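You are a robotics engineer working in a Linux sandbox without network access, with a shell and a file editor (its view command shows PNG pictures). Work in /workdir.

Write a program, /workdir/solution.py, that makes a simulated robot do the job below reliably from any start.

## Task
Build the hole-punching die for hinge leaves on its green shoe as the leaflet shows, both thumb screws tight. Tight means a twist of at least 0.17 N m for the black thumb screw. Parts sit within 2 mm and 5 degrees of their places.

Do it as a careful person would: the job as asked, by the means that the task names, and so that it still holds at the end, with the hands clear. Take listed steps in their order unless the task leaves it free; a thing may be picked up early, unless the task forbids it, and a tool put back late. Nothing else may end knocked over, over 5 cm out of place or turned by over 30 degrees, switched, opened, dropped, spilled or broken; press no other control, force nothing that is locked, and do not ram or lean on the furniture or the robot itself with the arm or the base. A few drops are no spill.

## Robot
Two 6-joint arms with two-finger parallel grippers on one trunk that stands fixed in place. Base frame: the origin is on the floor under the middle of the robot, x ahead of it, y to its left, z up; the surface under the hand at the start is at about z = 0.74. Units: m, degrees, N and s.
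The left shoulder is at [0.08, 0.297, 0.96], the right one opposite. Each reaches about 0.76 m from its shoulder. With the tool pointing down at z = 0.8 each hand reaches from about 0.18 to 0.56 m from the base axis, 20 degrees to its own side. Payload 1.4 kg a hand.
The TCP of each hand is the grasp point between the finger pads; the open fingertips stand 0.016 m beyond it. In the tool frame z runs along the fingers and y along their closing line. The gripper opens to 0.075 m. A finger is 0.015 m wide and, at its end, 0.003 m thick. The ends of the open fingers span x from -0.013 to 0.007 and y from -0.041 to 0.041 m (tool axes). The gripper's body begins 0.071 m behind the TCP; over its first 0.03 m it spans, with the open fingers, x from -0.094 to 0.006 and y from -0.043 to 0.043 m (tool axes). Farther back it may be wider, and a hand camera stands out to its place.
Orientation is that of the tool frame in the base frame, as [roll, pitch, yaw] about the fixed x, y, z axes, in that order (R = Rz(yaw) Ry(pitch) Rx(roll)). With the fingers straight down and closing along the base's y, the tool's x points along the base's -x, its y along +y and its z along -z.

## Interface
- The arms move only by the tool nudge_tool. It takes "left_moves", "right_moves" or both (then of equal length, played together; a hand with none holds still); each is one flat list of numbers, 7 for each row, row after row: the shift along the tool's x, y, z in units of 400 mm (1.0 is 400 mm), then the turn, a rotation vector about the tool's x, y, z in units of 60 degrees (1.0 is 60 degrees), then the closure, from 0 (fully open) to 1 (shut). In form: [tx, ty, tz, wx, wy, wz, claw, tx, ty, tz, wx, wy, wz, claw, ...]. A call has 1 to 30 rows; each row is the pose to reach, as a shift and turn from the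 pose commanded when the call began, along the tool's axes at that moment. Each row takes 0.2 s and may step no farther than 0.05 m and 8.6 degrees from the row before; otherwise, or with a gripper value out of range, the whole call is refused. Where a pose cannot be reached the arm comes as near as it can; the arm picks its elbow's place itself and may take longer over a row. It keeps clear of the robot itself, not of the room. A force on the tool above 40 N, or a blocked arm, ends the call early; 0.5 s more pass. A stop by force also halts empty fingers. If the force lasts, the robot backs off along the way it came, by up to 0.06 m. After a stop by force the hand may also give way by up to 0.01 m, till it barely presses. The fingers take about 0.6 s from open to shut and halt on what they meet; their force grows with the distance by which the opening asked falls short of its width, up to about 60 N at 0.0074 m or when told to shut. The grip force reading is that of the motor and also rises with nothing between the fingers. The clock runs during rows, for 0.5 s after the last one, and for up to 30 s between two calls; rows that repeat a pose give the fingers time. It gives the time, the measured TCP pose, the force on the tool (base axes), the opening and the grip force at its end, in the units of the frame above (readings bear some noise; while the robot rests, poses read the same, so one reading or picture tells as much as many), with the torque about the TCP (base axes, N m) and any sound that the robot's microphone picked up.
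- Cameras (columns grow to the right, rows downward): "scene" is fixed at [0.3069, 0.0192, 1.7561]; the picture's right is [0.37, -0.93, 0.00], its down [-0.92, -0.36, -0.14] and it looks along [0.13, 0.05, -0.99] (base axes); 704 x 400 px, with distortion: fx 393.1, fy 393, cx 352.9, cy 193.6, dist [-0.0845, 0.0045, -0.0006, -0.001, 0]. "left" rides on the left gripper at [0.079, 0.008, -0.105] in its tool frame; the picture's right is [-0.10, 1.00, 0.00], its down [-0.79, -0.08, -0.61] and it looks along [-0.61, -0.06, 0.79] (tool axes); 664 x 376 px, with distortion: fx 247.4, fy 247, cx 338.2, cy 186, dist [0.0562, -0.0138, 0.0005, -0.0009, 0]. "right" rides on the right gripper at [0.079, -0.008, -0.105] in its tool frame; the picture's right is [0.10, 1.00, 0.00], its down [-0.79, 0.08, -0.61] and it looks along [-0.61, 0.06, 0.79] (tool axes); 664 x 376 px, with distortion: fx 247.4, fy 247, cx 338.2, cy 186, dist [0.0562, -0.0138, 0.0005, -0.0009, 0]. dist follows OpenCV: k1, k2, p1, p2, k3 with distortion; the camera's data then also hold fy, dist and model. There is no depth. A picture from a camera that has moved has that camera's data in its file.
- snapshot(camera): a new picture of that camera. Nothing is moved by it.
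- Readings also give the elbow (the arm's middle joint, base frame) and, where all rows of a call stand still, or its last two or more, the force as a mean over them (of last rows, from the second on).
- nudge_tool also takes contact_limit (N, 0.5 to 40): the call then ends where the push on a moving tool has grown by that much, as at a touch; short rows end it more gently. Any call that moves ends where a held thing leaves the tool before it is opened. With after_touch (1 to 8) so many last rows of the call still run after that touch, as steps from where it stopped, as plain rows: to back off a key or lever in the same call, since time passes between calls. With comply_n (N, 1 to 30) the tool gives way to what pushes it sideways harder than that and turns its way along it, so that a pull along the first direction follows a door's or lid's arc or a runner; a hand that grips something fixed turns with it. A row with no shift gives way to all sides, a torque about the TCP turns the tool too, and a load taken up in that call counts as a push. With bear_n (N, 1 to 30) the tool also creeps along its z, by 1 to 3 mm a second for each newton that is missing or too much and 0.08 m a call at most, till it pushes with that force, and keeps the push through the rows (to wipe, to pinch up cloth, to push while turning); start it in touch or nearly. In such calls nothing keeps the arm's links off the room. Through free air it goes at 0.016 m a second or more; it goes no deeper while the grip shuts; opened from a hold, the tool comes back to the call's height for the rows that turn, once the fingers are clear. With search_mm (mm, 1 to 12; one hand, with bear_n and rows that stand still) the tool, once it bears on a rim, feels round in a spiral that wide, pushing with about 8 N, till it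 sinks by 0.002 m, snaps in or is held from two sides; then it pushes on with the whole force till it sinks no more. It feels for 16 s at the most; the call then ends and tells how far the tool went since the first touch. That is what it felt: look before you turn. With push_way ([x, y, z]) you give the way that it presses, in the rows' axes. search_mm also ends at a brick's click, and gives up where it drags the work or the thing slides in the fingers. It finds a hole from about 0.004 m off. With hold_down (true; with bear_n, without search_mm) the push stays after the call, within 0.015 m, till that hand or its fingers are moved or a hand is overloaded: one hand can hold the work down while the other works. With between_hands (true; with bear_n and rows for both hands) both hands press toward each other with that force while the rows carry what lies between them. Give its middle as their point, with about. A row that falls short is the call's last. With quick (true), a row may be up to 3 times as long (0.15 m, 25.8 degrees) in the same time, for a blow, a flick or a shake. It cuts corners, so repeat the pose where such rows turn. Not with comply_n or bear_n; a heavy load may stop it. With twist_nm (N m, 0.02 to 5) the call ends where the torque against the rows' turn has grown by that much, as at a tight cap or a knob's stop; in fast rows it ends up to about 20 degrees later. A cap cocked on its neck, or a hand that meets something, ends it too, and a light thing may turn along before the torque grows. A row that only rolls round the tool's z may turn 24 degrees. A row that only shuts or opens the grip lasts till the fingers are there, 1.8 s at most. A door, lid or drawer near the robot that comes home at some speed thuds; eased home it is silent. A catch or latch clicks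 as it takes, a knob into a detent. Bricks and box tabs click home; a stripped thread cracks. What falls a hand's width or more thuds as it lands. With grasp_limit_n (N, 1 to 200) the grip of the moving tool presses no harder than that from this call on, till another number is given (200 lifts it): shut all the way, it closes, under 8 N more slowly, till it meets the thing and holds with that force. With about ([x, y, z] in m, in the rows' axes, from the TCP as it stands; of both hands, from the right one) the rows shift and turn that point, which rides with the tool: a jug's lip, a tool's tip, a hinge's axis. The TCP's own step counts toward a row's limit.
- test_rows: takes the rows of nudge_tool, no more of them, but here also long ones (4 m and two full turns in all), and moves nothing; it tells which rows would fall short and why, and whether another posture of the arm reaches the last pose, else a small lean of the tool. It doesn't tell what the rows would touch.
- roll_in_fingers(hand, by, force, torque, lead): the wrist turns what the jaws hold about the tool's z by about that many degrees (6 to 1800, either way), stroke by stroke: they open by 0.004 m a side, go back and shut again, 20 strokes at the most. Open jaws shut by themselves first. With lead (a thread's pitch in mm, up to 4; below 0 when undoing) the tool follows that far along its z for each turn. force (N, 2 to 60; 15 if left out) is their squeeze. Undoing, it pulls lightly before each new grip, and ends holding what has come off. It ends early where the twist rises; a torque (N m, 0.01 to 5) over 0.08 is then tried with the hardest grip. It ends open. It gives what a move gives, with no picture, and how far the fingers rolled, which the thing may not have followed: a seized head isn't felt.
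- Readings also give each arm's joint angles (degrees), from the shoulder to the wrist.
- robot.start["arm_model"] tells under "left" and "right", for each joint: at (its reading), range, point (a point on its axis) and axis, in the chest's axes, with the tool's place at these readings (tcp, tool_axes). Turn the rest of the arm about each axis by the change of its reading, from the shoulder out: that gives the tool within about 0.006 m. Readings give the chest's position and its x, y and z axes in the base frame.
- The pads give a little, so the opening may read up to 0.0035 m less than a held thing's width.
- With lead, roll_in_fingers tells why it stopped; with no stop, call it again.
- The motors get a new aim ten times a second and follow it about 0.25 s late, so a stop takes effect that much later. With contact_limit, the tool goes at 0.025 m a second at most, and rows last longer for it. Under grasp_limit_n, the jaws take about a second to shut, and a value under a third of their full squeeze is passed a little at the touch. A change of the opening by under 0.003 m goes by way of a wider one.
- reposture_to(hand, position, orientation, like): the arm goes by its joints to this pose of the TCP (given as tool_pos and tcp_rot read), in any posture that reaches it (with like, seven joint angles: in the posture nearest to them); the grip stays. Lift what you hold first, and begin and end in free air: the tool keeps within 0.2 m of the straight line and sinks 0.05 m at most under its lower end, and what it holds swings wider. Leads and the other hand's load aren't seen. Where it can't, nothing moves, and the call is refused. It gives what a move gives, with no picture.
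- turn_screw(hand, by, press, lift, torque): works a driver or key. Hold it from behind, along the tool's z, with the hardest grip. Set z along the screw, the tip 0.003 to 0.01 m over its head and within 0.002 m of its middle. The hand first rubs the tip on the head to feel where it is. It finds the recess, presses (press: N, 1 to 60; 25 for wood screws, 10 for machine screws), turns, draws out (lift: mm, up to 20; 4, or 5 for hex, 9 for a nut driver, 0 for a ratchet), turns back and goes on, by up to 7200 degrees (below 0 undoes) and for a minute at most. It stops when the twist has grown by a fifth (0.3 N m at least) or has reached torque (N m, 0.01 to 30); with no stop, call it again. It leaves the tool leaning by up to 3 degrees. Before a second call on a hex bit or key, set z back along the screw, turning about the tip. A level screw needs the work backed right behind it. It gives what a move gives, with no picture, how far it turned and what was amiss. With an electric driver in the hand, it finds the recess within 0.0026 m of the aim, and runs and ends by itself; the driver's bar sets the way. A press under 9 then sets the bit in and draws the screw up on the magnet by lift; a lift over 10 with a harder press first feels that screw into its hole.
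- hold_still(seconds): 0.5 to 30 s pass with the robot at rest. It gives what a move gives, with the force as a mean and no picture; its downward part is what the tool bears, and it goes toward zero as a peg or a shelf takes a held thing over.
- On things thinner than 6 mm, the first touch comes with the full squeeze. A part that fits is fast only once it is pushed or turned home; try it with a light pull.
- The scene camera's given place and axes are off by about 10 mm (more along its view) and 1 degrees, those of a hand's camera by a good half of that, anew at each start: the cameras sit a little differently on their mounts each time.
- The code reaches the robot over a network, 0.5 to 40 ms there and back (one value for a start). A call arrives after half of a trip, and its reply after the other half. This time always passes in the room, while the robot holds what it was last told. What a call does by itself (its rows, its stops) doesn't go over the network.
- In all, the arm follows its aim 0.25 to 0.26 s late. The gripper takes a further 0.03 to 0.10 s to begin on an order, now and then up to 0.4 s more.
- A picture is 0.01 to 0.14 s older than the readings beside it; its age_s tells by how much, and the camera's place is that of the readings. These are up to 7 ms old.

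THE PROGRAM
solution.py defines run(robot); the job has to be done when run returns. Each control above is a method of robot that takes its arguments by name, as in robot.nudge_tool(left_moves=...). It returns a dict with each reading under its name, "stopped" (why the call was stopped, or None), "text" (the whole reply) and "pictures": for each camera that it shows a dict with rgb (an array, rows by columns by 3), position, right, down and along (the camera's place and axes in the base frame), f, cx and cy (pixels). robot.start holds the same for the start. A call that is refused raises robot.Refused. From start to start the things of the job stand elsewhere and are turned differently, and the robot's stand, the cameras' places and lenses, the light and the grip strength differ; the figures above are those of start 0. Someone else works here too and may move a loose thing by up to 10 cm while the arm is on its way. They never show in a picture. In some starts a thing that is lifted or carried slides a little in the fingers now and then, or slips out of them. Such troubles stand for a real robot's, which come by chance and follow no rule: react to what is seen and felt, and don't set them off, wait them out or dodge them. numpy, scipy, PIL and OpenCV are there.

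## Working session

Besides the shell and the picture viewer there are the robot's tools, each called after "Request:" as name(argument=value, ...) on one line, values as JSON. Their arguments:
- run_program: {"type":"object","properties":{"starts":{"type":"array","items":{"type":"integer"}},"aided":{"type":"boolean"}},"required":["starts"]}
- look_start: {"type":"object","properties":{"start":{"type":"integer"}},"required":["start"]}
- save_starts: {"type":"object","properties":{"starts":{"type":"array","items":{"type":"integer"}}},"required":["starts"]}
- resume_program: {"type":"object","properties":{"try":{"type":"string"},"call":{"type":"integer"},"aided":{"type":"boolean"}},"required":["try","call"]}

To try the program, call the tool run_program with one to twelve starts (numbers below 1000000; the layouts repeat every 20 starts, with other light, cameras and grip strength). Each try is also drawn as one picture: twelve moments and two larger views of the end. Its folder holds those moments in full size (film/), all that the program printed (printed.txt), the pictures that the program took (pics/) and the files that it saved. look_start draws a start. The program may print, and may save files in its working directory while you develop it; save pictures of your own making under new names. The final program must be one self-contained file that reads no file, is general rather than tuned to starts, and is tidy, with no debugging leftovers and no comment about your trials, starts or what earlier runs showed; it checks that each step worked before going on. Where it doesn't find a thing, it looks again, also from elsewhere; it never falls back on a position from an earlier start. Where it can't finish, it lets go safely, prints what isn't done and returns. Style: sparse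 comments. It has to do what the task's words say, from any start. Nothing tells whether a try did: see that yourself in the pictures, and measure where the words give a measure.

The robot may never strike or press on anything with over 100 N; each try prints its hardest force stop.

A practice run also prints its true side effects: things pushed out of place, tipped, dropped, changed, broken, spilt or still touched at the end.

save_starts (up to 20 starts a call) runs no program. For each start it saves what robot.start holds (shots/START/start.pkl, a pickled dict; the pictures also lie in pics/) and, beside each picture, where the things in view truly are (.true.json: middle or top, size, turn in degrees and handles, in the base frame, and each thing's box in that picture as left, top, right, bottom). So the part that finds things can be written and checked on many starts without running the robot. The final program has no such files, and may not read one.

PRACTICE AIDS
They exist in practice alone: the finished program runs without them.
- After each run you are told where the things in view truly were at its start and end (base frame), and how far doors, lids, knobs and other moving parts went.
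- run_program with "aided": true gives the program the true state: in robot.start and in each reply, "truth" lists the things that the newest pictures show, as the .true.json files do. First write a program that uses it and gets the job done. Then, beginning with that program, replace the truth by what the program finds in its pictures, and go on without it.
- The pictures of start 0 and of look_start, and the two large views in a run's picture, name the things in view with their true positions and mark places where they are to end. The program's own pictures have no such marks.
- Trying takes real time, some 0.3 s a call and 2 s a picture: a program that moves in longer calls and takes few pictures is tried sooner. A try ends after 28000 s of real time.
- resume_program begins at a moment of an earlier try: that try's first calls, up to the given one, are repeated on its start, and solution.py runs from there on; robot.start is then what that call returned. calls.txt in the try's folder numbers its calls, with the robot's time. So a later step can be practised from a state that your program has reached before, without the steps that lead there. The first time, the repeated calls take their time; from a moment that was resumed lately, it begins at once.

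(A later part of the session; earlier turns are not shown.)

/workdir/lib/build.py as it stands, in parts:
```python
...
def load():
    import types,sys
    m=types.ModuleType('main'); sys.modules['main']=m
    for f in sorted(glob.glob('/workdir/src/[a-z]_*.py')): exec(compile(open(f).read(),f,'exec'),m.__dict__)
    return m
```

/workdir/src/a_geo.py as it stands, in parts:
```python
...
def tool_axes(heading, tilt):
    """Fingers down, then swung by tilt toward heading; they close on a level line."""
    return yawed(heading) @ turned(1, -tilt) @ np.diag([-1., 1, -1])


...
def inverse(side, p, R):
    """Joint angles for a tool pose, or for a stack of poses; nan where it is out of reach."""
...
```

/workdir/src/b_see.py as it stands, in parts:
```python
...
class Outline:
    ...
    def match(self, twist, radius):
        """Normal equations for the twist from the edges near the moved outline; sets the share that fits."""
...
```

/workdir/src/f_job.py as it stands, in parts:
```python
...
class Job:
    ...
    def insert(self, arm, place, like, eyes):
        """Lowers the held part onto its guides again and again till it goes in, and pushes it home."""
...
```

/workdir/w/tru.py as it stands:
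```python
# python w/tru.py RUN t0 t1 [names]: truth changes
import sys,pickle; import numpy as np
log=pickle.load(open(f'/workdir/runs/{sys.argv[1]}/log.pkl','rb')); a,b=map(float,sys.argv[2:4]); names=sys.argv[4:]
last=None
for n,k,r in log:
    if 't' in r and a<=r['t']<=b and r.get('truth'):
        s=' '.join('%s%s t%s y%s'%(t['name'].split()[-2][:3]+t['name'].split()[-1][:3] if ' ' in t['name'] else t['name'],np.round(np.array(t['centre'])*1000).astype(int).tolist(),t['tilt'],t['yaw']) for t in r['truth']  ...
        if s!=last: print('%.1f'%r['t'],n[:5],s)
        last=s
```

```bash
cd /workdir && for r in 83 86 92 94; do grep -B3 -A3 'left the tool' runs/031_start$r/out.txt | cut -c1-110; echo; done | head -70; awk '$1>=150 && $1<=290' runs/031_start86/out.txt | grep -v look | cut -c1-130 | head -70
```

```text
1522    look [0.83] screw [ 0.498 -0.172  0.814] lean 1.6
1527    stroke [ -1.1 -46.0  52.0] 0.28 [-5.5 -1.5  2.3]
1530    stroke [ -1.1 -46.0  52.0] 0.11 [-3.5 -1.3  2.1]
1533 TROUBLE  stopped in row 8 (right hand): the held thing left the tool; the commanded pose is now the measu
1535 SWING 1 8.30 12 7.50
1540    look [0.81] screw [ 0.498 -0.171  0.814] lean 1.3
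1543    lower [ 0.775 -0.295  0.940]
--
1568    look [0.78] screw [ 0.498 -0.171  0.814] lean 1.4
1572    stroke [ -1.2 -45.5  51.6] 0.26 [-5.3 -1.5  1.9]
1574    stroke [ -1.2 -45.5  51.6] -0.06 [ 7.1  1.7  1.6]
1576 TROUBLE  stopped in row 1 (right hand): the held thing left the tool; the commanded pose is now the measu
1579 SWING 1 9.57 12 7.50
1584    look [0.84] screw [ 0.498 -0.172  0.814] lean 1.3
1587    lower [ 0.2 -0.7 -1.3]

1618    stroke [  0.4  44.5  52.2] 0.31 [-3.0 -2.3  1.2]
1622    look [0.87] screw [ 0.398 -0.091  0.814] lean 0.4
1626    stroke [  0.3  44.6  52.2] 0.27 [-3.4 -2.2  1.2]
1630 TROUBLE  stopped in row 8 (right hand): the held thing left the tool; the commanded pose is now the measu
1632 SWING 1 8.11 12 0.00
1636    look [0.90] screw [ 0.396 -0.092  0.814] lean 0.3
1640    lower [ 1.1 -0.6  0.7]

1163    stroke [-0.2 43.6 51.9] 0.32 [-4.2 -2.8  2.3]
1168    look [0.74] screw [ 0.39  -0.087  0.814] lean 0.7
1173    stroke [  0.4  44.0  51.5] 0.26 [-2.9 -0.9  2.1]
1176 TROUBLE  stopped in row 9 (right hand): the held thing left the tool; the commanded pose is now the measu
1178 SWING 1 8.31 12 0.00
1183    look [0.85] screw [ 0.389 -0.087  0.813] lean 0.9
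1186    lower [ 0.353 -0.523  0.756]

1132    stroke [  0.5  46.0  52.4] 0.35 [-5.5  1.7  3.0]
1137    look [0.78] screw [0.473 0.123 0.814] lean 1.7
1141    stroke [  1.7  46.3  52.2] 0.28 [-4.2  1.6  2.2]
1145 TROUBLE  stopped in row 9 (left hand): the held thing left the tool; the commanded pose is now the measur
1147 SWING 0 8.01 12 7.50
1151    look [0.86] screw [0.472 0.124 0.814] lean 1.6
1155    lower [ 1.3  0.4  0.3]

 151    landed [ 1.1  0.3 -0.0] 0.12 aim [-0.1  0.4 -0.0] trim [ 0.2 -0.1  0.0]
 153    pressed [ 0.6 -0.0 -0.0] 0.72 [-0.1  0.8  6.7]
 154    seen [ 0.4  0.5 -0.0] 0.82
 157    landed [-0.4 -1.5 -0.0] 0.83 aim [-0.8 -0.1 -0.0] trim [-0.3 -0.0  0.0]
 158    pressed [-0.8 -1.9 -0.0] 1.59 [ 0.1  0.4  6.5]
 160    seen [-0.8 -2.1 -0.0] 0.99
 163    landed [-3.1  1.1 -0.0] 1.16 aim [-0.8  0.0  0.0] trim [-0.4  0.5  0.0]
 166    landed [-2.0  1.8 -0.0] 1.19 aim [-0.8  0.0  0.0] trim [ 0.5  0.1  0.0]
 169    landed [ 0.6 -1.0 -0.0] 1.14 aim [-0.8  0.0  0.0] trim [ 1.0 -0.6  0.0]
 170    pressed [ 0.4 -1.6 -0.0] 1.06 [ 0.3  0.1  6.9]
 172    seen [ 0.6 -1.1 -0.0] 0.69
 175    landed [ 0.5 -0.3 -0.0] 1.07 aim [-0.7  0.1  0.0] trim [ 0.5 -0.2  0.0]
 176    pressed [ 0.4 -0.8 -0.0] 0.80 [ 1.3 -1.0  7.7]
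 177    seen [ 0.3 -0.8 -0.0] 0.86
 181    landed [-0.9  0.1 -0.0] 1.12 aim [-0.8  0.3  0.0] trim [-0.0 -0.0  0.0]
 182    pressed [-0.9 -0.4 -0.0] 0.87 [ 1.7 -2.0  8.7]
 183    seen [-0.9 -0.3 -0.0] 0.90
 187    landed [-0.4  0.9 -0.0] 0.83 aim [-0.3  1.0 -0.0] trim [ 0.0  0.0  0.0]
 188    pressed [-0.7  0.6 -0.0] 1.38 [ 2.7 -2.5 10.1]
 189    seen [-0.3  0.8 -0.0] 0.61
 192    landed [-0.7  1.0 -0.0] 0.89 aim [-0.2  1.6 -0.0] trim [ 0.1  0.1  0.0]
 194    pressed [-0.8  0.3 -0.0] 0.61 [ 2.6 -1.9  9.3]
 195    seen [-0.9  0.6 -0.0] 0.79
 198    landed [ 1.2  1.2 -0.0] 1.10 aim [ 1.0  1.0 -0.0] trim [ 0.3  0.3  0.0]
 200    pressed [ 1.3  0.8 -0.0] 0.95 [ 2.4 -2.1  8.8]
 201    seen [ 1.6  1.1 -0.0] 0.90
 204    landed [-0.9  2.2 -0.0] 1.22 aim [-0.3  2.0  0.0] trim [ 0.2  0.2  0.0]
 206    pressed [-0.9  1.8 -0.0] 1.26 [-1.8  2.6  6.0]
 207    seen [-0.3  1.9 -0.0] 0.90
 210    landed [-1.8 -0.5 -0.0] 0.93 aim [-1.4 -0.8  0.0] trim [ 0.5  0.1  0.0]
 212    pressed [-2.0 -1.1 -0.0] 0.86 [ 2.4 -2.6  9.1]
 213    seen [-1.5 -0.6 -0.0] 0.79
 216    landed [ 3.0 -1.5 -0.0] 1.23 aim [ 1.7 -0.5 -0.0] trim [ 0.6 -0.0  0.0]
 218    pressed [ 2.7 -2.2 -0.0] 1.17 [ 0.6 -0.2  8.0]
 219    seen [ 3.2 -1.6 -0.0] 0.93
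 222    landed [ 1.6 -0.2 -0.0] 1.05 aim [ 1.2 -0.0 -0.0] trim [ 0.1  0.4  0.0]
 224    pressed [ 1.1 -0.9 -0.0] 0.94 [ 0.6 -0.1  7.7]
 225    seen [ 1.8 -0.2 -0.0] 0.76
 227 TROUBLE  the dowel does not go in
 227  PUT cost 8.72 True foot [ 6.7 -0.1 35.3] axis [12.3 -0.4] sd [0.4 0.2 0.5]
 238    landed [-4.7  0.7  0.0] 1.41 aim [ 0.0  0.0  0.0] trim [-0.1  0.4  0.0]
 239    seen [-0.9  2.4  0.0] 0.57
 239 TROUBLE  a pose is out of reach
 239  PUT cost 12.25 [ 0.430  0.065  0.748] foot [ 5.2 -0.2 36.7] axis [ 5.7 -0.2] sd [0.3 0.2 0.5]
 259    landed [ 0.6 -1.7  0.0] 2.57 aim [ 0.0  0.0  0.0] trim [ 0.9  0.2  0.0]
 261    pressed [-0.6 -1.7  0.0] 11.91 [ 0.5 -0.3  1.4]
 263    pushed [ 0.3  0.4 -2.0] [-1.9 -0.1 10.4]
 264    seen [-0.5 -0.8  0.0] 15.36
 269 TAKE dowel [0.429 0.065 0.748] lean 1.5 arm 0 cost 2.37 0.44 tilt 16.44
 278    lower [ 0.3  0.2  1.3]
 281    lower [ 0.7  0.6  0.4]
 283    grip 6.20
 285  PUT cost 0.69 True foot [10.4  0.1 38.2] axis [17.3  0. ] sd [0.6 0.2 1. ]
```

```bash
cd /workdir && python w/tru.py 031_start86 118 240 dowel | cut -c1-120 | head -90; awk '$1>=100 && $1<=150' runs/031_start86/out.txt | cut -c1-130; grep TRUTH runs/031_start86/out.txt; sed -n 140,385p src/a_geo.py | grep -n "SHAPES" -A22 | sed -n 1,60p
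```

```text
120.8 nudge dowel[435, 120, 766] t0 y-90.0 dowel[435, 75, 766] t0 y-90.0
126.2 nudge dowel[435, 120, 766] t0 y-90.0 dowel[436, 75, 766] t1 y-90.0
128.2 nudge dowel[435, 120, 766] t0 y-90.0 dowel[434, 76, 808] t1 y-91.0
132.7 nudge dowel[435, 120, 766] t0 y-90.0 dowel[405, -80, 800] t1 y-101.0
138.6 nudge dowel[435, 120, 766] t0 y-90.0 dowel[405, -80, 801] t1 y-101.0
142.2 nudge dowel[435, 120, 766] t0 y-90.0 dowel[408, -77, 781] t1 y-101.0
143.7 nudge dowel[435, 120, 766] t0 y-90.0 dowel[408, -77, 780] t1 y-101.0
148.1 nudge dowel[435, 120, 766] t0 y-90.0 dowel[406, -75, 780] t1 y-101.0
151.2 nudge dowel[435, 120, 766] t0 y-90.0 dowel[409, -76, 781] t0 y-101.0
152.7 nudge dowel[435, 120, 766] t0 y-90.0 dowel[409, -76, 780] t0 y-101.0
157.0 nudge dowel[435, 120, 766] t0 y-90.0 dowel[408, -78, 781] t0 y-101.0
158.5 nudge dowel[435, 120, 766] t0 y-90.0 dowel[408, -79, 780] t1 y-101.0
162.9 nudge dowel[435, 120, 766] t0 y-90.0 dowel[406, -76, 780] t0 y-101.0
165.8 nudge dowel[435, 120, 766] t0 y-90.0 dowel[407, -75, 780] t0 y-101.0
169.0 nudge dowel[435, 120, 766] t0 y-90.0 dowel[410, -78, 780] t1 y-101.0
174.8 nudge dowel[435, 120, 766] t0 y-90.0 dowel[410, -77, 780] t1 y-101.0
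176.3 nudge dowel[435, 120, 766] t0 y-90.0 dowel[409, -77, 780] t1 y-101.0
180.7 nudge dowel[435, 120, 766] t0 y-90.0 dowel[408, -77, 780] t1 y-101.0
186.6 nudge dowel[435, 120, 766] t0 y-90.0 dowel[409, -76, 780] t0 y-101.0
192.5 nudge dowel[435, 120, 766] t0 y-90.0 dowel[408, -76, 780] t0 y-101.0
198.4 nudge dowel[435, 120, 766] t0 y-90.0 dowel[410, -76, 780] t0 y-102.0
200.0 nudge dowel[435, 120, 766] t0 y-90.0 dowel[410, -76, 780] t0 y-101.0
204.4 nudge dowel[435, 120, 766] t0 y-90.0 dowel[409, -75, 780] t1 y-101.0
210.3 nudge dowel[435, 120, 766] t0 y-90.0 dowel[408, -77, 780] t1 y-101.0
216.2 nudge dowel[435, 120, 766] t0 y-90.0 dowel[412, -78, 780] t1 y-101.0
222.0 nudge dowel[435, 120, 766] t0 y-90.0 dowel[411, -77, 780] t0 y-101.0
223.6 nudge dowel[435, 120, 766] t0 y-90.0 dowel[411, -77, 780] t1 y-101.0
226.8 nudge dowel[435, 120, 766] t0 y-90.0 dowel[409, -76, 808] t1 y-101.0
230.1 nudge dowel[435, 120, 766] t0 y-90.0 dowel[410, -78, 803] t1 y-90.0
234.2 nudge dowel[435, 120, 766] t0 y-90.0 dowel[410, -78, 804] t1 y-90.0
237.9 nudge dowel[405, -77, 780] t6 y-90.0
 112   tried dowel [ 0.429  0.065  0.767] 3.24 0.57 True
 112   tried dowel [ 0.430  0.110  0.767] 1.82 0.51 True
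 112   tried spring [ 0.238  0.171  0.764] 0.78 0.59 True
 112  found spring [0.238 0.17  0.741] lean 0.7 0.63
 112  found dowel [0.431 0.111 0.748] lean 1.5 0.48
 112  found dowel [0.429 0.066 0.749] lean 3.3 0.47
 112 TAKE dowel [0.429 0.066 0.749] lean 3.0 arm 0 cost 1.46 0.17 tilt 12.50
 121    look [0.57] dowel [0.429 0.066 0.749] lean 3.0
 124    lower [ 0.112 -0.717  0.923]
 124    look [0.66] dowel [0.429 0.066 0.749] lean 3.1
 126    grip 6.50
 128    look [0.68] foot [ 5.7 -0.1 36.2] axis [12.1 -0.1] sd [0.5 0.2 0.9]
 128  PUT cost 0.72 True foot [ 5.7 -0.1 36.2] axis [12.1 -0.1] sd [0.5 0.2 0.9]
 139    look [0.74 0.61] foot [ 5.5 -0.1 36.4] axis [11.6 -0. ] sd [0.4 0.2 0.6]
 142    landed [ 1.2 -0.8 -0.0] 0.12 aim [ 0.0  0.0  0.0] trim [ 0.0  0.0  0.0]
 144    pressed [ 0.4 -1.5 -0.0] 0.93 [ 0.4 -0.2  7.3]
 145    look [0.63 0.40] foot [ 6.2 -0.1 36.1] axis [12.2 -0. ] sd [0.4 0.2 0.6]
 145    seen [ 0.0 -0.4 -0.0] 0.50
 148    landed [-1.8  1.4 -0.0] 0.87 aim [-0.1  0.4 -0.0] trim [-0.5  0.3  0.0]
TRUTH pi(0,0,0) sp(-1,-1,0) pi(-1,-1,0) sp(0,-1,0) diP(0,-1,0) puP(-1,0,0) toP(-1,-1,-1) sc(-1,0,-1) sc(-1,0,-1) do(195,725,36) st(90,860,24)
180:SHAPES = {
181-    'shoe': Shape([block(40, 98, -22, 0), block(50, 125, -22, -17)]
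182-                  + [Solid(block(7, 7, -17, -11).points / MM + c) for c in corners((-37, 37), (-112, 112), (0,))],
183-                  [rectangle(40, 98, 0, 6), rectangle(50, 125, -17, 8), rectangle(40, 98, -17, 10)],
184-                  [(0, y, 0, r) for at, r in ((0, 2.65), (26, 2.65), (46, 3.9), (72, 5.95)) for y in {at, -at}]),
185-    'rack': Shape([block(76, 104, -23, 0)], [rectangle(76, 104, 0, 8), rectangle(76, 104, -23, 12)],
186-                  [(x, y, 0, r) for x, y, r in RACK_HOLES[:5]]),
187-    'tray': Shape([block(117.5, 100, -18, -12), block(103, 5, -12, 0, 35), block(103, 5, -12, 0, -35)],
188-                  [rectangle(117.5, 100, -12, 10), rectangle(103, 5, 0, 10, 35), rectangle(103, 5, 0, 10, -35)]),
189-    'leaflet': Shape([Solid(np.vstack([corners((0, 280), (-212, 212), (0,)), corners((140,), (-212, 212), (263,))]))],
190-                     [segment((0, -212, 0), (0, 212, 0), 10)] + [segment((0, y, 0), (94, y, 176.6), 10) for y in (-212, 212)]),
191-    'dowel': Turned([(2.4, 0, 4, 1.6), (4, 1.6, 4, 34.4), (4, 34.4, 2.4, 36)], [], .014),
192-    'pillar': Turned([(4.3, 0, 6, 1.7), (6, 1.7, 6, 90.3), (6, 90.3, 4.3, 92)], [], .08),
193-    'bush': Turned([(6.3, 0, 6.9, .7), (6.9, .7, 6.9, 19)], [19], .02, 3),
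194-    'spring': Turned([(10, .4, 11.3, 2.4), (11.3, 2.4, 11.3, 43.4), (11.3, 43.4, 10, 45.4)], [], .04),
195-    'punch': Turned([(2.5, 0, 2.5, 6), (2.5, 6, 4, 9.5), (4, 9.5, 4, 33), (6, 33, 6, 40.4), (6, 40.4, 5.4, 41)], [41], .018),
196-    'screw': Turned([(3, 0, 4, 1.2), (4, 1.2, 4, 20), (7, 20, 7, 29), (12.15, 29, 12.15, 38), (12.15, 38, 11.3, 39)], [20], .03),
197-    'die plate': Plate(40, 114, 10, ((0, 7.2), (26, 7.2), (46, 4.2)), .3),
198-    'punch plate': Plate(42, 174, 10, ((0, 4.2), (26, 4.2), (46, 3.5), (72, 6.3)), .2),
199-    'top plate': Plate(42, 174, 15, ((46, 4.3), (72, 6.3)), .3),
200-}
201-
202-# One finger in mm, y outward from its pad.
```

```bash
cd /workdir; grep -h '^END' runs/031_*/out.txt; ls -l --time-style=full-iso runs/031_*/out.txt runs/031_*/solution.py runs/030_*/out.txt | awk '{print $6,substr($7,1,8),$9}'; nproc; cat src/d_find.py | sed -n 1,30p; sed -n 160,179p src/a_geo.py
```

```text
END t=2866 cpu=474 real=3763 mem=255
END t=1598 cpu=149 real=2741 mem=200
END t=1793 cpu=159 real=2913 mem=215
END t=1832 cpu=179 real=2906 mem=244
END t=1781 cpu=173 real=2873 mem=228
END t=1776 cpu=182 real=2867 mem=231
END t=1715 cpu=178 real=2895 mem=223
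END t=41 cpu=3 real=51 mem=131
END t=1686 cpu=165 real=2843 mem=216
END t=1640 cpu=158 real=2769 mem=208
END t=1771 cpu=158 real=2827 mem=220
END t=1674 cpu=155 real=2770 mem=202
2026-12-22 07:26:45 runs/030_start61/out.txt
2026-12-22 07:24:54 runs/030_start62/out.txt
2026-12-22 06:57:53 runs/030_start64/out.txt
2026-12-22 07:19:57 runs/030_start65/out.txt
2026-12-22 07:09:37 runs/030_start67/out.txt
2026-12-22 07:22:45 runs/030_start68/out.txt
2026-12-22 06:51:04 runs/030_start69/out.txt
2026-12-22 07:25:28 runs/030_start70/out.txt
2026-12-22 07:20:45 runs/030_start73/out.txt
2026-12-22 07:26:28 runs/030_start77/out.txt
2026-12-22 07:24:56 runs/030_start78/out.txt
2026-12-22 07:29:46 runs/030_start79/out.txt
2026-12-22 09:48:35 runs/031_start80/out.txt
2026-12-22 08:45:49 runs/031_start80/solution.py
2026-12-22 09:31:57 runs/031_start82/out.txt
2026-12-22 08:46:14 runs/031_start82/solution.py
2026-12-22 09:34:24 runs/031_start83/out.txt
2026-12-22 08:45:48 runs/031_start83/solution.py
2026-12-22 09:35:09 runs/031_start84/out.txt
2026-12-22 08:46:40 runs/031_start84/solution.py
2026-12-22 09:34:44 runs/031_start86/out.txt
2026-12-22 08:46:46 runs/031_start86/solution.py
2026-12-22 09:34:33 runs/031_start87/out.txt
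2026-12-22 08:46:43 runs/031_start87/solution.py
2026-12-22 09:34:32 runs/031_start89/out.txt
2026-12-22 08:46:14 runs/031_start89/solution.py
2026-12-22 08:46:43 runs/031_start91/out.txt
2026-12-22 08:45:49 runs/031_start91/solution.py
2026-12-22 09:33:15 runs/031_start92/out.txt
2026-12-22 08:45:49 runs/031_start92/solution.py
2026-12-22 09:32:25 runs/031_start94/out.txt
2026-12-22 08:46:13 runs/031_start94/solution.py
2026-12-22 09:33:53 runs/031_start95/out.txt
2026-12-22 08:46:43 runs/031_start95/solution.py
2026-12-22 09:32:24 runs/031_start96/out.txt
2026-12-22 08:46:12 runs/031_start96/solution.py
2


# ---------------------------------------------------------------- finding things

# The two colour differences of each kind, and how far they stray.
COLOURS = {'shoe': (-33, 6, 12), 'rack': (8, 19, 12), 'tray': (8, 19, 12), 'leaflet': (-4, 0, 12), 'bush': (13, 50, 20),
           'spring': (62, 32, 25), 'top plate': (-30, -52, 20), 'die plate': (-7, -8, 8), 'punch plate': (-4, 0, 9),
           'screw': (-6, -7, 9), 'punch': (-4, 0, 15), 'dowel': (0, 6, 20), 'pillar': (0, 6, 20)}
SPOTS = {'shoe': corners((-25, 25), (-60, 60), (0,)), 'rack': corners((-40, 25), (-60, 50), (0,)),
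         'tray': corners((-100, 0, 100), (-85, 85), (-12,)), 'leaflet': corners((5,), (-30, 0, 30), (9.4,))}
RACK_DEPTH = .015
TABLE_EDGE = .17
SURE, FAIR, LIKELY = .46, .36, .3


def holes_for(shape):
    """Where the foot of a part stands in each hole of the rack that takes it."""
    return [np.array([x * MM, y * MM, -RACK_DEPTH]) for x, y, r in RACK_HOLES if 0 < r * MM - shape.shaft < 1.1 * MM and shape.height > .03]


def colour_match(kind, pixels):
    red, yellow, spread = COLOURS[kind]
    bright = pixels[..., 0] > 490 if kind == 'leaflet' else 1
    return bright * np.exp(-((pixels[..., 1] - red) ** 2 + (pixels[..., 2] - yellow) ** 2) / (2 * spread ** 2))


def colour_spots(kind):
    shape = SHAPES[kind]
    if kind in SPOTS:
        return SPOTS[kind] * MM

def rectangle(hx, hy, z, step, y=0):
    c = [(hx, y - hy, z), (hx, y + hy, z), (-hx, y + hy, z), (-hx, y - hy, z)]
    return np.vstack([segment(c[i - 1], c[i], step) for i in range(4)])


def corners(xs, ys, zs):
    return np.array([[x, y, z] for x in xs for y in ys for z in zs], float)


class Solid:
    """A convex piece, from its corners in mm."""

    def __init__(self, points):
        self.points = np.array(points, float) * MM
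        planes = np.unique(ConvexHull(self.points).equations.round(5), axis=0)
        self.normals, self.offsets = planes[:, :3], planes[:, 3]
        self.centre = self.points.mean(0)
        self.radius = norm(self.points - self.centre, axis=1).max()
```

```bash
cd /workdir && sed -n 140,385p src/a_geo.py | sed -n 1,178p; cat lib/ed.py lib/final.py; cat solution.py
```

```text
def gravity_torque(R, points, axes):
    centres = np.vstack([(points[1:4] + points[2:5]) / 2, points[4] + np.outer([.02, .08], R[:, 2])])
    moments = cross(centres[None] - points[:, None], np.outer(LINK_MASS, -9.8 * UP)[None])
    return np.triu((moments * axes[:, None]).sum(-1), -1).sum(1)


# ---------------------------------------------------------------- shapes

def segment(a, b, step):
    a, b = np.array(a, float), np.array(b, float)
    n = max(1, round(norm(b - a) / step))
    return np.c_[a + np.outer((np.arange(n) + .5) / n, b - a), np.tile((b - a) / n, (n, 1))]


def circle(x, y, z, r, n):
    a = (np.arange(n) + .5) * 2 * np.pi / n
    c, s = r * np.cos(a), r * np.sin(a)
    return np.c_[x + c, y + s, z + 0 * a, -s * 2 * np.pi / n, c * 2 * np.pi / n, 0 * a]


def rectangle(hx, hy, z, step, y=0):
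    c = [(hx, y - hy, z), (hx, y + hy, z), (-hx, y + hy, z), (-hx, y - hy, z)]
    return np.vstack([segment(c[i - 1], c[i], step) for i in range(4)])


def corners(xs, ys, zs):
    return np.array([[x, y, z] for x in xs for y in ys for z in zs], float)


class Solid:
    """A convex piece, from its corners in mm."""

    def __init__(self, points):
        self.points = np.array(points, float) * MM
        planes = np.unique(ConvexHull(self.points).equations.round(5), axis=0)
        self.normals, self.offsets = planes[:, :3], planes[:, 3]
        self.centre = self.points.mean(0)
        self.radius = norm(self.points - self.centre, axis=1).max()

    def distance(self, X):
        return (X @ self.normals.T + self.offsets).max(-1)

    def hides(self, eye, X, margin):
        rays = X - eye
        hidden = norm(cross(unit(rays), self.centre - eye), axis=1) < self.radius + 2 * abs(margin)
        if hidden.any():
            slope = rays[hidden] @ self.normals.T + 1e-12
            t = (margin - self.offsets - self.normals @ eye) / slope
            enter = np.where(slope < 0, t, 0).max(1).clip(0)
            hidden[hidden] = enter < np.where(slope > 0, t, 1).min(1).clip(None, 1)
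        return hidden


def block(hx, hy, z0, z1, y=0):
    return Solid(corners((-hx, hx), (y - hy, y + hy), (z0, z1)))


class Shape:
    """Solids, and edges given as rows of a point and a step along the edge, in mm."""
    round = False

    def __init__(self, solids, edges, holes=(), mass=0.):
        self.solids, self.mass = solids, mass
        rims = [circle(x, y, z, r, int(8 + 2 * r)) for x, y, z, r in holes]
        self.lines = np.vstack(list(edges) + rims) * MM
        self.is_hole = np.arange(len(self.lines)) >= sum(map(len, edges))
        self.points = points = np.vstack([s.points for s in solids])
        self.height = points[:, 2].max()
        self.centre = (points.min(0) + points.max(0)) / 2
        self.reach = norm(points - self.centre, axis=1).max()

    def edges(self, eye):
        return self.lines, self.is_hole

    def sketch(self, eyes):
        """A few edges for each of many eyes, which of them show, and the turn about z that they need."""
        thin = len(self.lines) // 60 + 1
        lines, solid = self.lines[::thin] * np.repeat([1, thin], 3), self.solids[0]
        on_face = abs(lines[:, :3] @ solid.normals.T + solid.offsets) < 1e-5
        facing = eyes @ solid.normals.T + solid.offsets > 0
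        return lines[None].astype(np.float32), (facing @ on_face.T) | ~on_face.any(1), np.zeros(len(eyes))

    def quarters(self, points, steps, eye):
        """How much each edge point counts for each of four parts of the outline."""
        return np.array([(points[:, 0] * a > 0) & (points[:, 1] * b > 0) for a in (1, -1) for b in (1, -1)])

    def lowest(self, R):
        return (self.points @ R[..., 2, :, None]).min((-1, -2))

    def resting(self, R):
        """Where the origin lies when the middle is over a point on which the shape rests."""
        return -(R @ self.centre) * [1, 1, 0] - self.lowest(R)[..., None] * UP


class Plate(Shape):
    def __init__(self, width, length, height, holes, mass):
        hx, hy = width / 2, length / 2
        edges = [rectangle(hx, hy, height, 4), rectangle(hx, hy, 0, 6)]
        edges += [segment(c, c + UP * height, 4) for c in corners((-hx, hx), (-hy, hy), (0,))]
        rims = [(0, y, height, r) for at, r in holes for y in {at, -at}]
        super().__init__([block(hx, hy, 0, height)], edges, rims, mass)
        self.width, self.length = width * MM, length * MM


class Turned(Shape):
    """A part that is round about its z, from pieces (r0, z0, r1, z1) and the heights of its crisp rims."""
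    round = True

    def __init__(self, pieces, crisp, mass, bore=0):
        profile = np.array([(0, pieces[0][1])] + [p for piece in pieces for p in (piece[:2], piece[2:])] + [(0, pieces[-1][3])])
        profile = profile[np.r_[True, norm(np.diff(profile, axis=0), axis=1) > 0]]
        faces = unit(np.diff(profile, axis=0))[:, ::-1] * [1, -1]
        rims, sides = [], []
        for (r, z), before, after in zip(profile[1:-1], faces[:-1], faces[1:]):
            if before[0] * after[1] - before[1] * after[0] > 0:
                rims.append(circle(0, 0, z, r, int(8 + 2.5 * r)))
                sides += [np.r_[before, after, z in crisp]] * len(rims[-1])
        groups = np.split(np.array(pieces), [i + 1 for i in range(len(pieces) - 1) if pieces[i + 1][0] > pieces[i][2]])
        solids = [Solid(np.vstack([circle(0, 0, z, r, 12)[:, :3] for r, z in group.reshape(-1, 2)])) for group in groups]
        super().__init__(solids, rims, [(0, 0, pieces[-1][3], bore)] if bore else (), mass)
        self.sides = np.array(sides + [(0, 1, 0, 1, 1)] * (len(self.lines) - len(sides)))
        self.flanks = np.vstack([segment((r0, 0, z0), (r1, 0, z1), 1.8) for r0, z0, r1, z1 in pieces]) * MM
        self.pieces = np.array(pieces) * MM
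        self.radius = self.pieces[:, ::2].max()
        self.width = 2 * self.radius
        self.shaft = self.pieces[self.pieces[:, 1] < .015, ::2].max()
        self.even = self.shaft == self.radius
        self.girth = np.r_[self.pieces.reshape(-1, 2), self.flanks[::4, [0, 2]]] - [0, self.height / 2]
        self.sketches = np.array([self.outline_from(level) for level in np.arange(-82.5, 90, 15)], np.float32)

    def outline_from(self, elevation, count=28):
        eye = self.centre + .25 * np.array([np.cos(elevation * DEG), 0, np.sin(elevation * DEG)])
        lines = self.edges(eye)[0]
        lines = lines[~np.any([solid.hides(eye, lines[:, :3], -.2 * MM) for solid in self.solids], 0)]
        length = norm(cross(lines[:, 3:], unit(eye - self.centre)), axis=1)
        chosen = np.searchsorted(length.cumsum(), (np.arange(count) + .5) * length.sum() / count)
        return np.c_[lines[chosen, :3], lines[chosen, 3:] * (length.sum() / count / length[chosen])[:, None]]

    def sketch(self, eyes):
        level = (np.arcsin(unit(eyes - self.centre)[:, 2]) / DEG + 90) // 15
        return self.sketches[level.astype(int)], True, np.arctan2(eyes[:, 1], eyes[:, 0])

    def quarters(self, points, steps, eye):
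        """The two flanks, the top and the foot."""
        aside, level = cross(unit(eye * [1, 1, 0]), unit(points * [1, 1, 0]))[:, 2], points[:, 2] / self.height
        rim = (1 - 1.3 * aside ** 2).clip(0) * (abs(steps[:, 2]) < 1e-5)
        return np.array([aside.clip(0) ** 2, aside.clip(None, 0) ** 2, rim * (level > .9), rim * (level < .1)])

    def laid(self, relief, middles, headings):
        """The poses in which it lies on what is under it, with its middle over these points."""
        r, s = self.girth.T
        h = relief.height(middles[:, None] + s[:, None] * yawed(headings)[:, None, :, 0]) + r
        slopes = (h[:, None, s > 0] - h[:, s < 0, None]) / (s[s > 0] - s[s < 0, None])
        levels = (h[:, s < 0, None] - slopes * s[s < 0, None]).reshape(len(h), -1)
        slope = slopes.reshape(len(h), -1)[np.arange(len(h)), levels.argmax(1)]
        R = yawed(headings) @ turned(1, 90 - np.arctan(slope) / DEG)
        return np.c_[middles[:, :2], levels.max(1)] - R @ self.centre, R

    def edges(self, eye):
        sight = eye - self.lines[:, :3]
        sight = np.c_[(sight[:, :2] * unit(self.lines[:, :2])).sum(1), sight[:, 2]]
        first, second = ((sight * self.sides[:, k:k + 2]).sum(1) > 0 for k in (0, 2))
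        shown = (first != second) | first & (self.sides[:, 4] > 0)
        lines = [self.lines[shown]]
        r, _, z, dr, _, dz = self.flanks.T
        opening = np.arccos(np.clip((r + dr / dz * (eye[2] - z)) / norm(eye[:2]), -1, 1))
        for sign in (1, -1):
            a = np.arctan2(eye[1], eye[0]) + sign * opening
            c, s = np.cos(a), np.sin(a)
            lines.append(np.c_[r * c, r * s, z, dr * c, dr * s, dz][abs(np.sin(opening)) > .3])
        lines = np.vstack(lines)
        return lines, np.r_[self.is_hole[shown], np.zeros(len(lines) - shown.sum(), bool)]


SHOE_TOP = 0.762
FIXTURES = {'shoe': SHOE_TOP, 'rack': .763, 'tray': .758, 'leaflet': TABLE}
RACK_HOLES = [(0, -25, 4.6), (0, 25, 4.6), (0, 75, 4.6), (-52, -5, 4.6), (-52, 60, 4.6),
import re
def sub(f,a,b,n=1):
    f='/workdir/src/'+f; s=open(f).read(); assert s.count(a)>=1,(f,a); assert n==0 or s.count(a)==1,('many',a); open(f,'w').write(s.replace(a,b))
def redef(f,name,text,cls=None):
    """replace the def/class `name` (method if cls given) by text; text='' deletes"""
    f='/workdir/src/'+f; L=open(f).read().split('\n'); ind='    ' if cls else ''
    start=next(i for i,l in enumerate(L) if re.match(r'class %s\b'%cls,l)) if cls else 0
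    i=next(i for i in range(start,len(L)) if re.match(ind+r'(def|class) %s\b'%name,L[i]))
    j=i+1
    while j<len(L) and (not L[j].strip() or L[j].startswith(ind+' ')): j+=1
    k=j
    while not L[k-1].strip(): k-=1
    new=text.strip('\n').split('\n') if text else []
    open(f,'w').write('\n'.join(L[:i]+new+(L[k:] if text else L[j:])))
import sys; sys.path.insert(0,'/workdir/lib'); import build,re
t=''.join(l for l in build.text().splitlines(True) if not l.rstrip().endswith('# DEV'))
assert 'dev(' not in t; compile(t,'solution.py','exec'); open('/workdir/w/final.py','w').write(t); print(len(t.splitlines()),'lines')
import sys; sys.path.insert(0,'/workdir/lib')
from dbg import *
def run(robot): dev_run(robot)
```

```bash
cd /workdir && cat > w/pl.py <<'E'
import sys,glob,pickle,re; import numpy as np
for f in sorted(glob.glob('runs/%s*/out.txt'%sys.argv[1])):
    run=f.split('/')[1]; log=pickle.load(open(f'runs/{run}/log.pkl','rb'))
    T=[(r['t'],r['truth']) for n,k,r in log if r.get('truth') and n=='nudge_tool']
    kind=None; prev=None; s=''
    for l in open(f):
        m=re.match(r'\s*(\d+) TAKE (\w+ plate|\w+)',l)
        if m: 
            kind=m[2]
            if 'plate' in kind: s+='\n  '+kind[:3]+': '
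        if not kind or 'plate' not in kind: continue
        m=re.match(r'\s*(\d+)\s+(landed|pressed|swayed|pushed|seen) \[(.*?)\] (\S+)',l)
        if m:
            t=int(m[1]); tt=min(T,key=lambda x:abs(x[0]-t))[1]; p=[x for x in tt if kind in x['name']]
            tilt=p[0]['tilt'] if p else -1
            if m[2]=='landed': s+=' L'
            elif m[2]=='pushed': s+=' PUSH(t%d)'%tilt
            elif m[2]=='seen': s+='=%.0f'%float(m[4])
            else: s+='%s%.0f(t%d)'%(m[2][0],float(m[4]),tilt)
    print(run,s)
E
python w/pl.py 031
```

```text
031_start80 
  die:  Lp1(t1)s7(t1) PUSH(t1)=18
  pun:  L L L Lp1(t0)s1(t1)=1 Lp0(t0)s1(t1)=1 Lp1(t0)s4(t5) L=-3 Lp1(t1)s4(t4) PUSH(t1)=29
  top:  L=-15 Lp9(t1) PUSH(t0)=19
031_start82 
  die:  Lp2(t1)s1(t1)=0 Lp11(t0) PUSH(t0)=18
  pun:  L L Lp1(t0)s0(t1)=0 L Lp24(t3) PUSH(t1)=30
  top:  L=-1 Lp11(t0) PUSH(t0)=19
031_start83 
  die:  Lp11(t0) PUSH(t0)=19
  pun:  L L Lp20(t1) PUSH(t0)=29
  top:  L Lp9(t0) PUSH(t1)=18
031_start84 
  die:  Lp1(t1)s-0(t1)=-1 Lp2(t1)s0(t1)=0 Lp10(t1) PUSH(t1)=18
  pun:  L Lp6(t5) PUSH(t8)=11 Lp5(t4) PUSH(t1)=29
  top:  L L L Lp9(t1) PUSH(t0)=19
031_start86 
  die:  L Lp6(t0) PUSH(t0)=19
  pun:  Lp5(t4) Lp1(t1)s9(t2) PUSH(t1)=29
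  top:  Lp1(t1)s1(t1)=1 Lp7(t1) PUSH(t1)=19
031_start87 
  die:  L Lp1(t1)s1(t0)=2 Lp8(t0) PUSH(t1)=19
  pun:  L L L Lp1(t1)s0(t1)=0 L L Lp1(t0)s12(t3) PUSH(t1)=29
  top: 
  top:  Lp12(t1) PUSH(t0)=19
031_start89 
  die:  Lp1(t1)s-0(t1)=1 Lp13(t0) PUSH(t0)=20
  pun:  L L Lp1(t1)s1(t1)=1 Lp1(t1)s0(t1)=0 Lp9(t6) PUSH(t7)=11 L Lp1(t0)s12(t3) PUSH(t0)=30
  top:  Lp10(t0) PUSH(t1)=19
031_start91 
031_start92 
  die:  L L Lp1(t1)s0(t1)=0 Lp7(t1) PUSH(t1)=19
  pun:  L Lp13(t1) PUSH(t1)=29
  top:  Lp6(t0) PUSH(t0)=19
031_start94 
  die:  L Lp0(t0)s-1(t0)=0 Lp10(t0) PUSH(t1)=19
  pun:  L L Lp5(t5) PUSH(t0)=29
  top:  Lp8(t1) PUSH(t1)=19
031_start95 
  die:  Lp15(t1) PUSH(t1)=19
  pun:  L Lp1(t0)s0(t0)=-0 Lp1(t0)s3(t3)=3 L L L L=-0 Lp1(t0)s4(t3) PUSH(t1)=29
  top:  L Lp8(t1) PUSH(t1)=18
031_start96 
  die:  Lp9(t0) PUSH(t0)=19
  pun:  L Lp1(t1)s1(t0)=0 L L L L Lp1(t1)s1(t1)=1 Lp6(t4) PUSH(t1)=29
  top:  L Lp10(t0) PUSH(t0)=18
```

```bash
cd /workdir && cp -r src w/src_031b && python - <<'E'
import sys; sys.path.insert(0,'lib')
from dbg import *
def q(pose,shift=(0,0,0)): return inverse(1,np.array(pose[0])+shift,tool_axes(pose[1],pose[2])).round(1)
for pose in SURVEY+[PARK]:
    print(pose,[q(pose,s)[3] for s in ((0,0,0),(-.03,.04,.03),(-.01,-.03,.05))],q(pose))
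for pose in [((.46,.38,.92),0,0),((.44,.13,.915),-20,2),((.43,.13,.92),-20,2),((.43,.13,.93),-20,3),((.30,.12,.93),-20,-11),((.29,.12,.94),-20,-10),((.30,.115,.935),-20,-10)]: print(pose,q(pose))
E
```

```text
((0.27, 0.37, 0.95), 5, -12) [np.float64(77.9), np.float64(83.8), np.float64(88.9)] [-15.    9.6 104.2  77.9  92.1  -9.7]
((0.46, 0.38, 0.93), 0, 0) [np.float64(80.0), np.float64(83.3), np.float64(90.0)] [-10.2  42.8  57.1  80.   90.  -10.2]
((0.41, 0.2, 0.95), 40, 0) [np.float64(74.9), np.float64(78.4), np.float64(86.4)] [10.6 26.6 78.5 74.9 90.  50.6]
((0.45, 0.12, 0.93), -20, 0) [np.float64(86.3), np.float64(83.1), np.float64(nan)] [24.3 50.9 42.8 86.3 90.   4.3]
((0.36, 0.22, 0.95), -60, 0) [np.float64(70.8), np.float64(75.8), np.float64(82.4)] [ 20.1  15.8  93.4  70.8  90.  -39.9]
((0.3, 0.1, 0.95), -20, -12) [np.float64(84.6), np.float64(86.8), np.float64(97.6)] [35.9 29.3 77.6 84.6 86.7 15.6]
((0.27, 0.4, 0.98), 10, 0) [np.float64(75.4), np.float64(82.2), np.float64(86.9)] [-23.    0.7 103.9  75.4  90.  -13. ]
((0.46, 0.38, 0.92), 0, 0) [-10.2  42.7  59.7  77.7  90.  -10.2]
((0.44, 0.13, 0.915), -20, 2) [23.8 42.9 60.2 75.  90.1  3.8]
((0.43, 0.13, 0.92), -20, 2) [24.3 40.2 63.5 74.3 90.1  4.3]
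((0.43, 0.13, 0.93), -20, 3) [24.3 39.  63.1 74.9 90.2  4.3]
((0.3, 0.12, 0.93), -20, -11) [33.5 26.3 86.4 78.  87.4 13.3]
((0.29, 0.12, 0.94), -20, -10) [34.5 23.2 88.3 78.3 87.5 14.3]
((0.3, 0.115, 0.935), -20, -10) [34.3 25.8 85.6 78.3 87.5 14.1]
```

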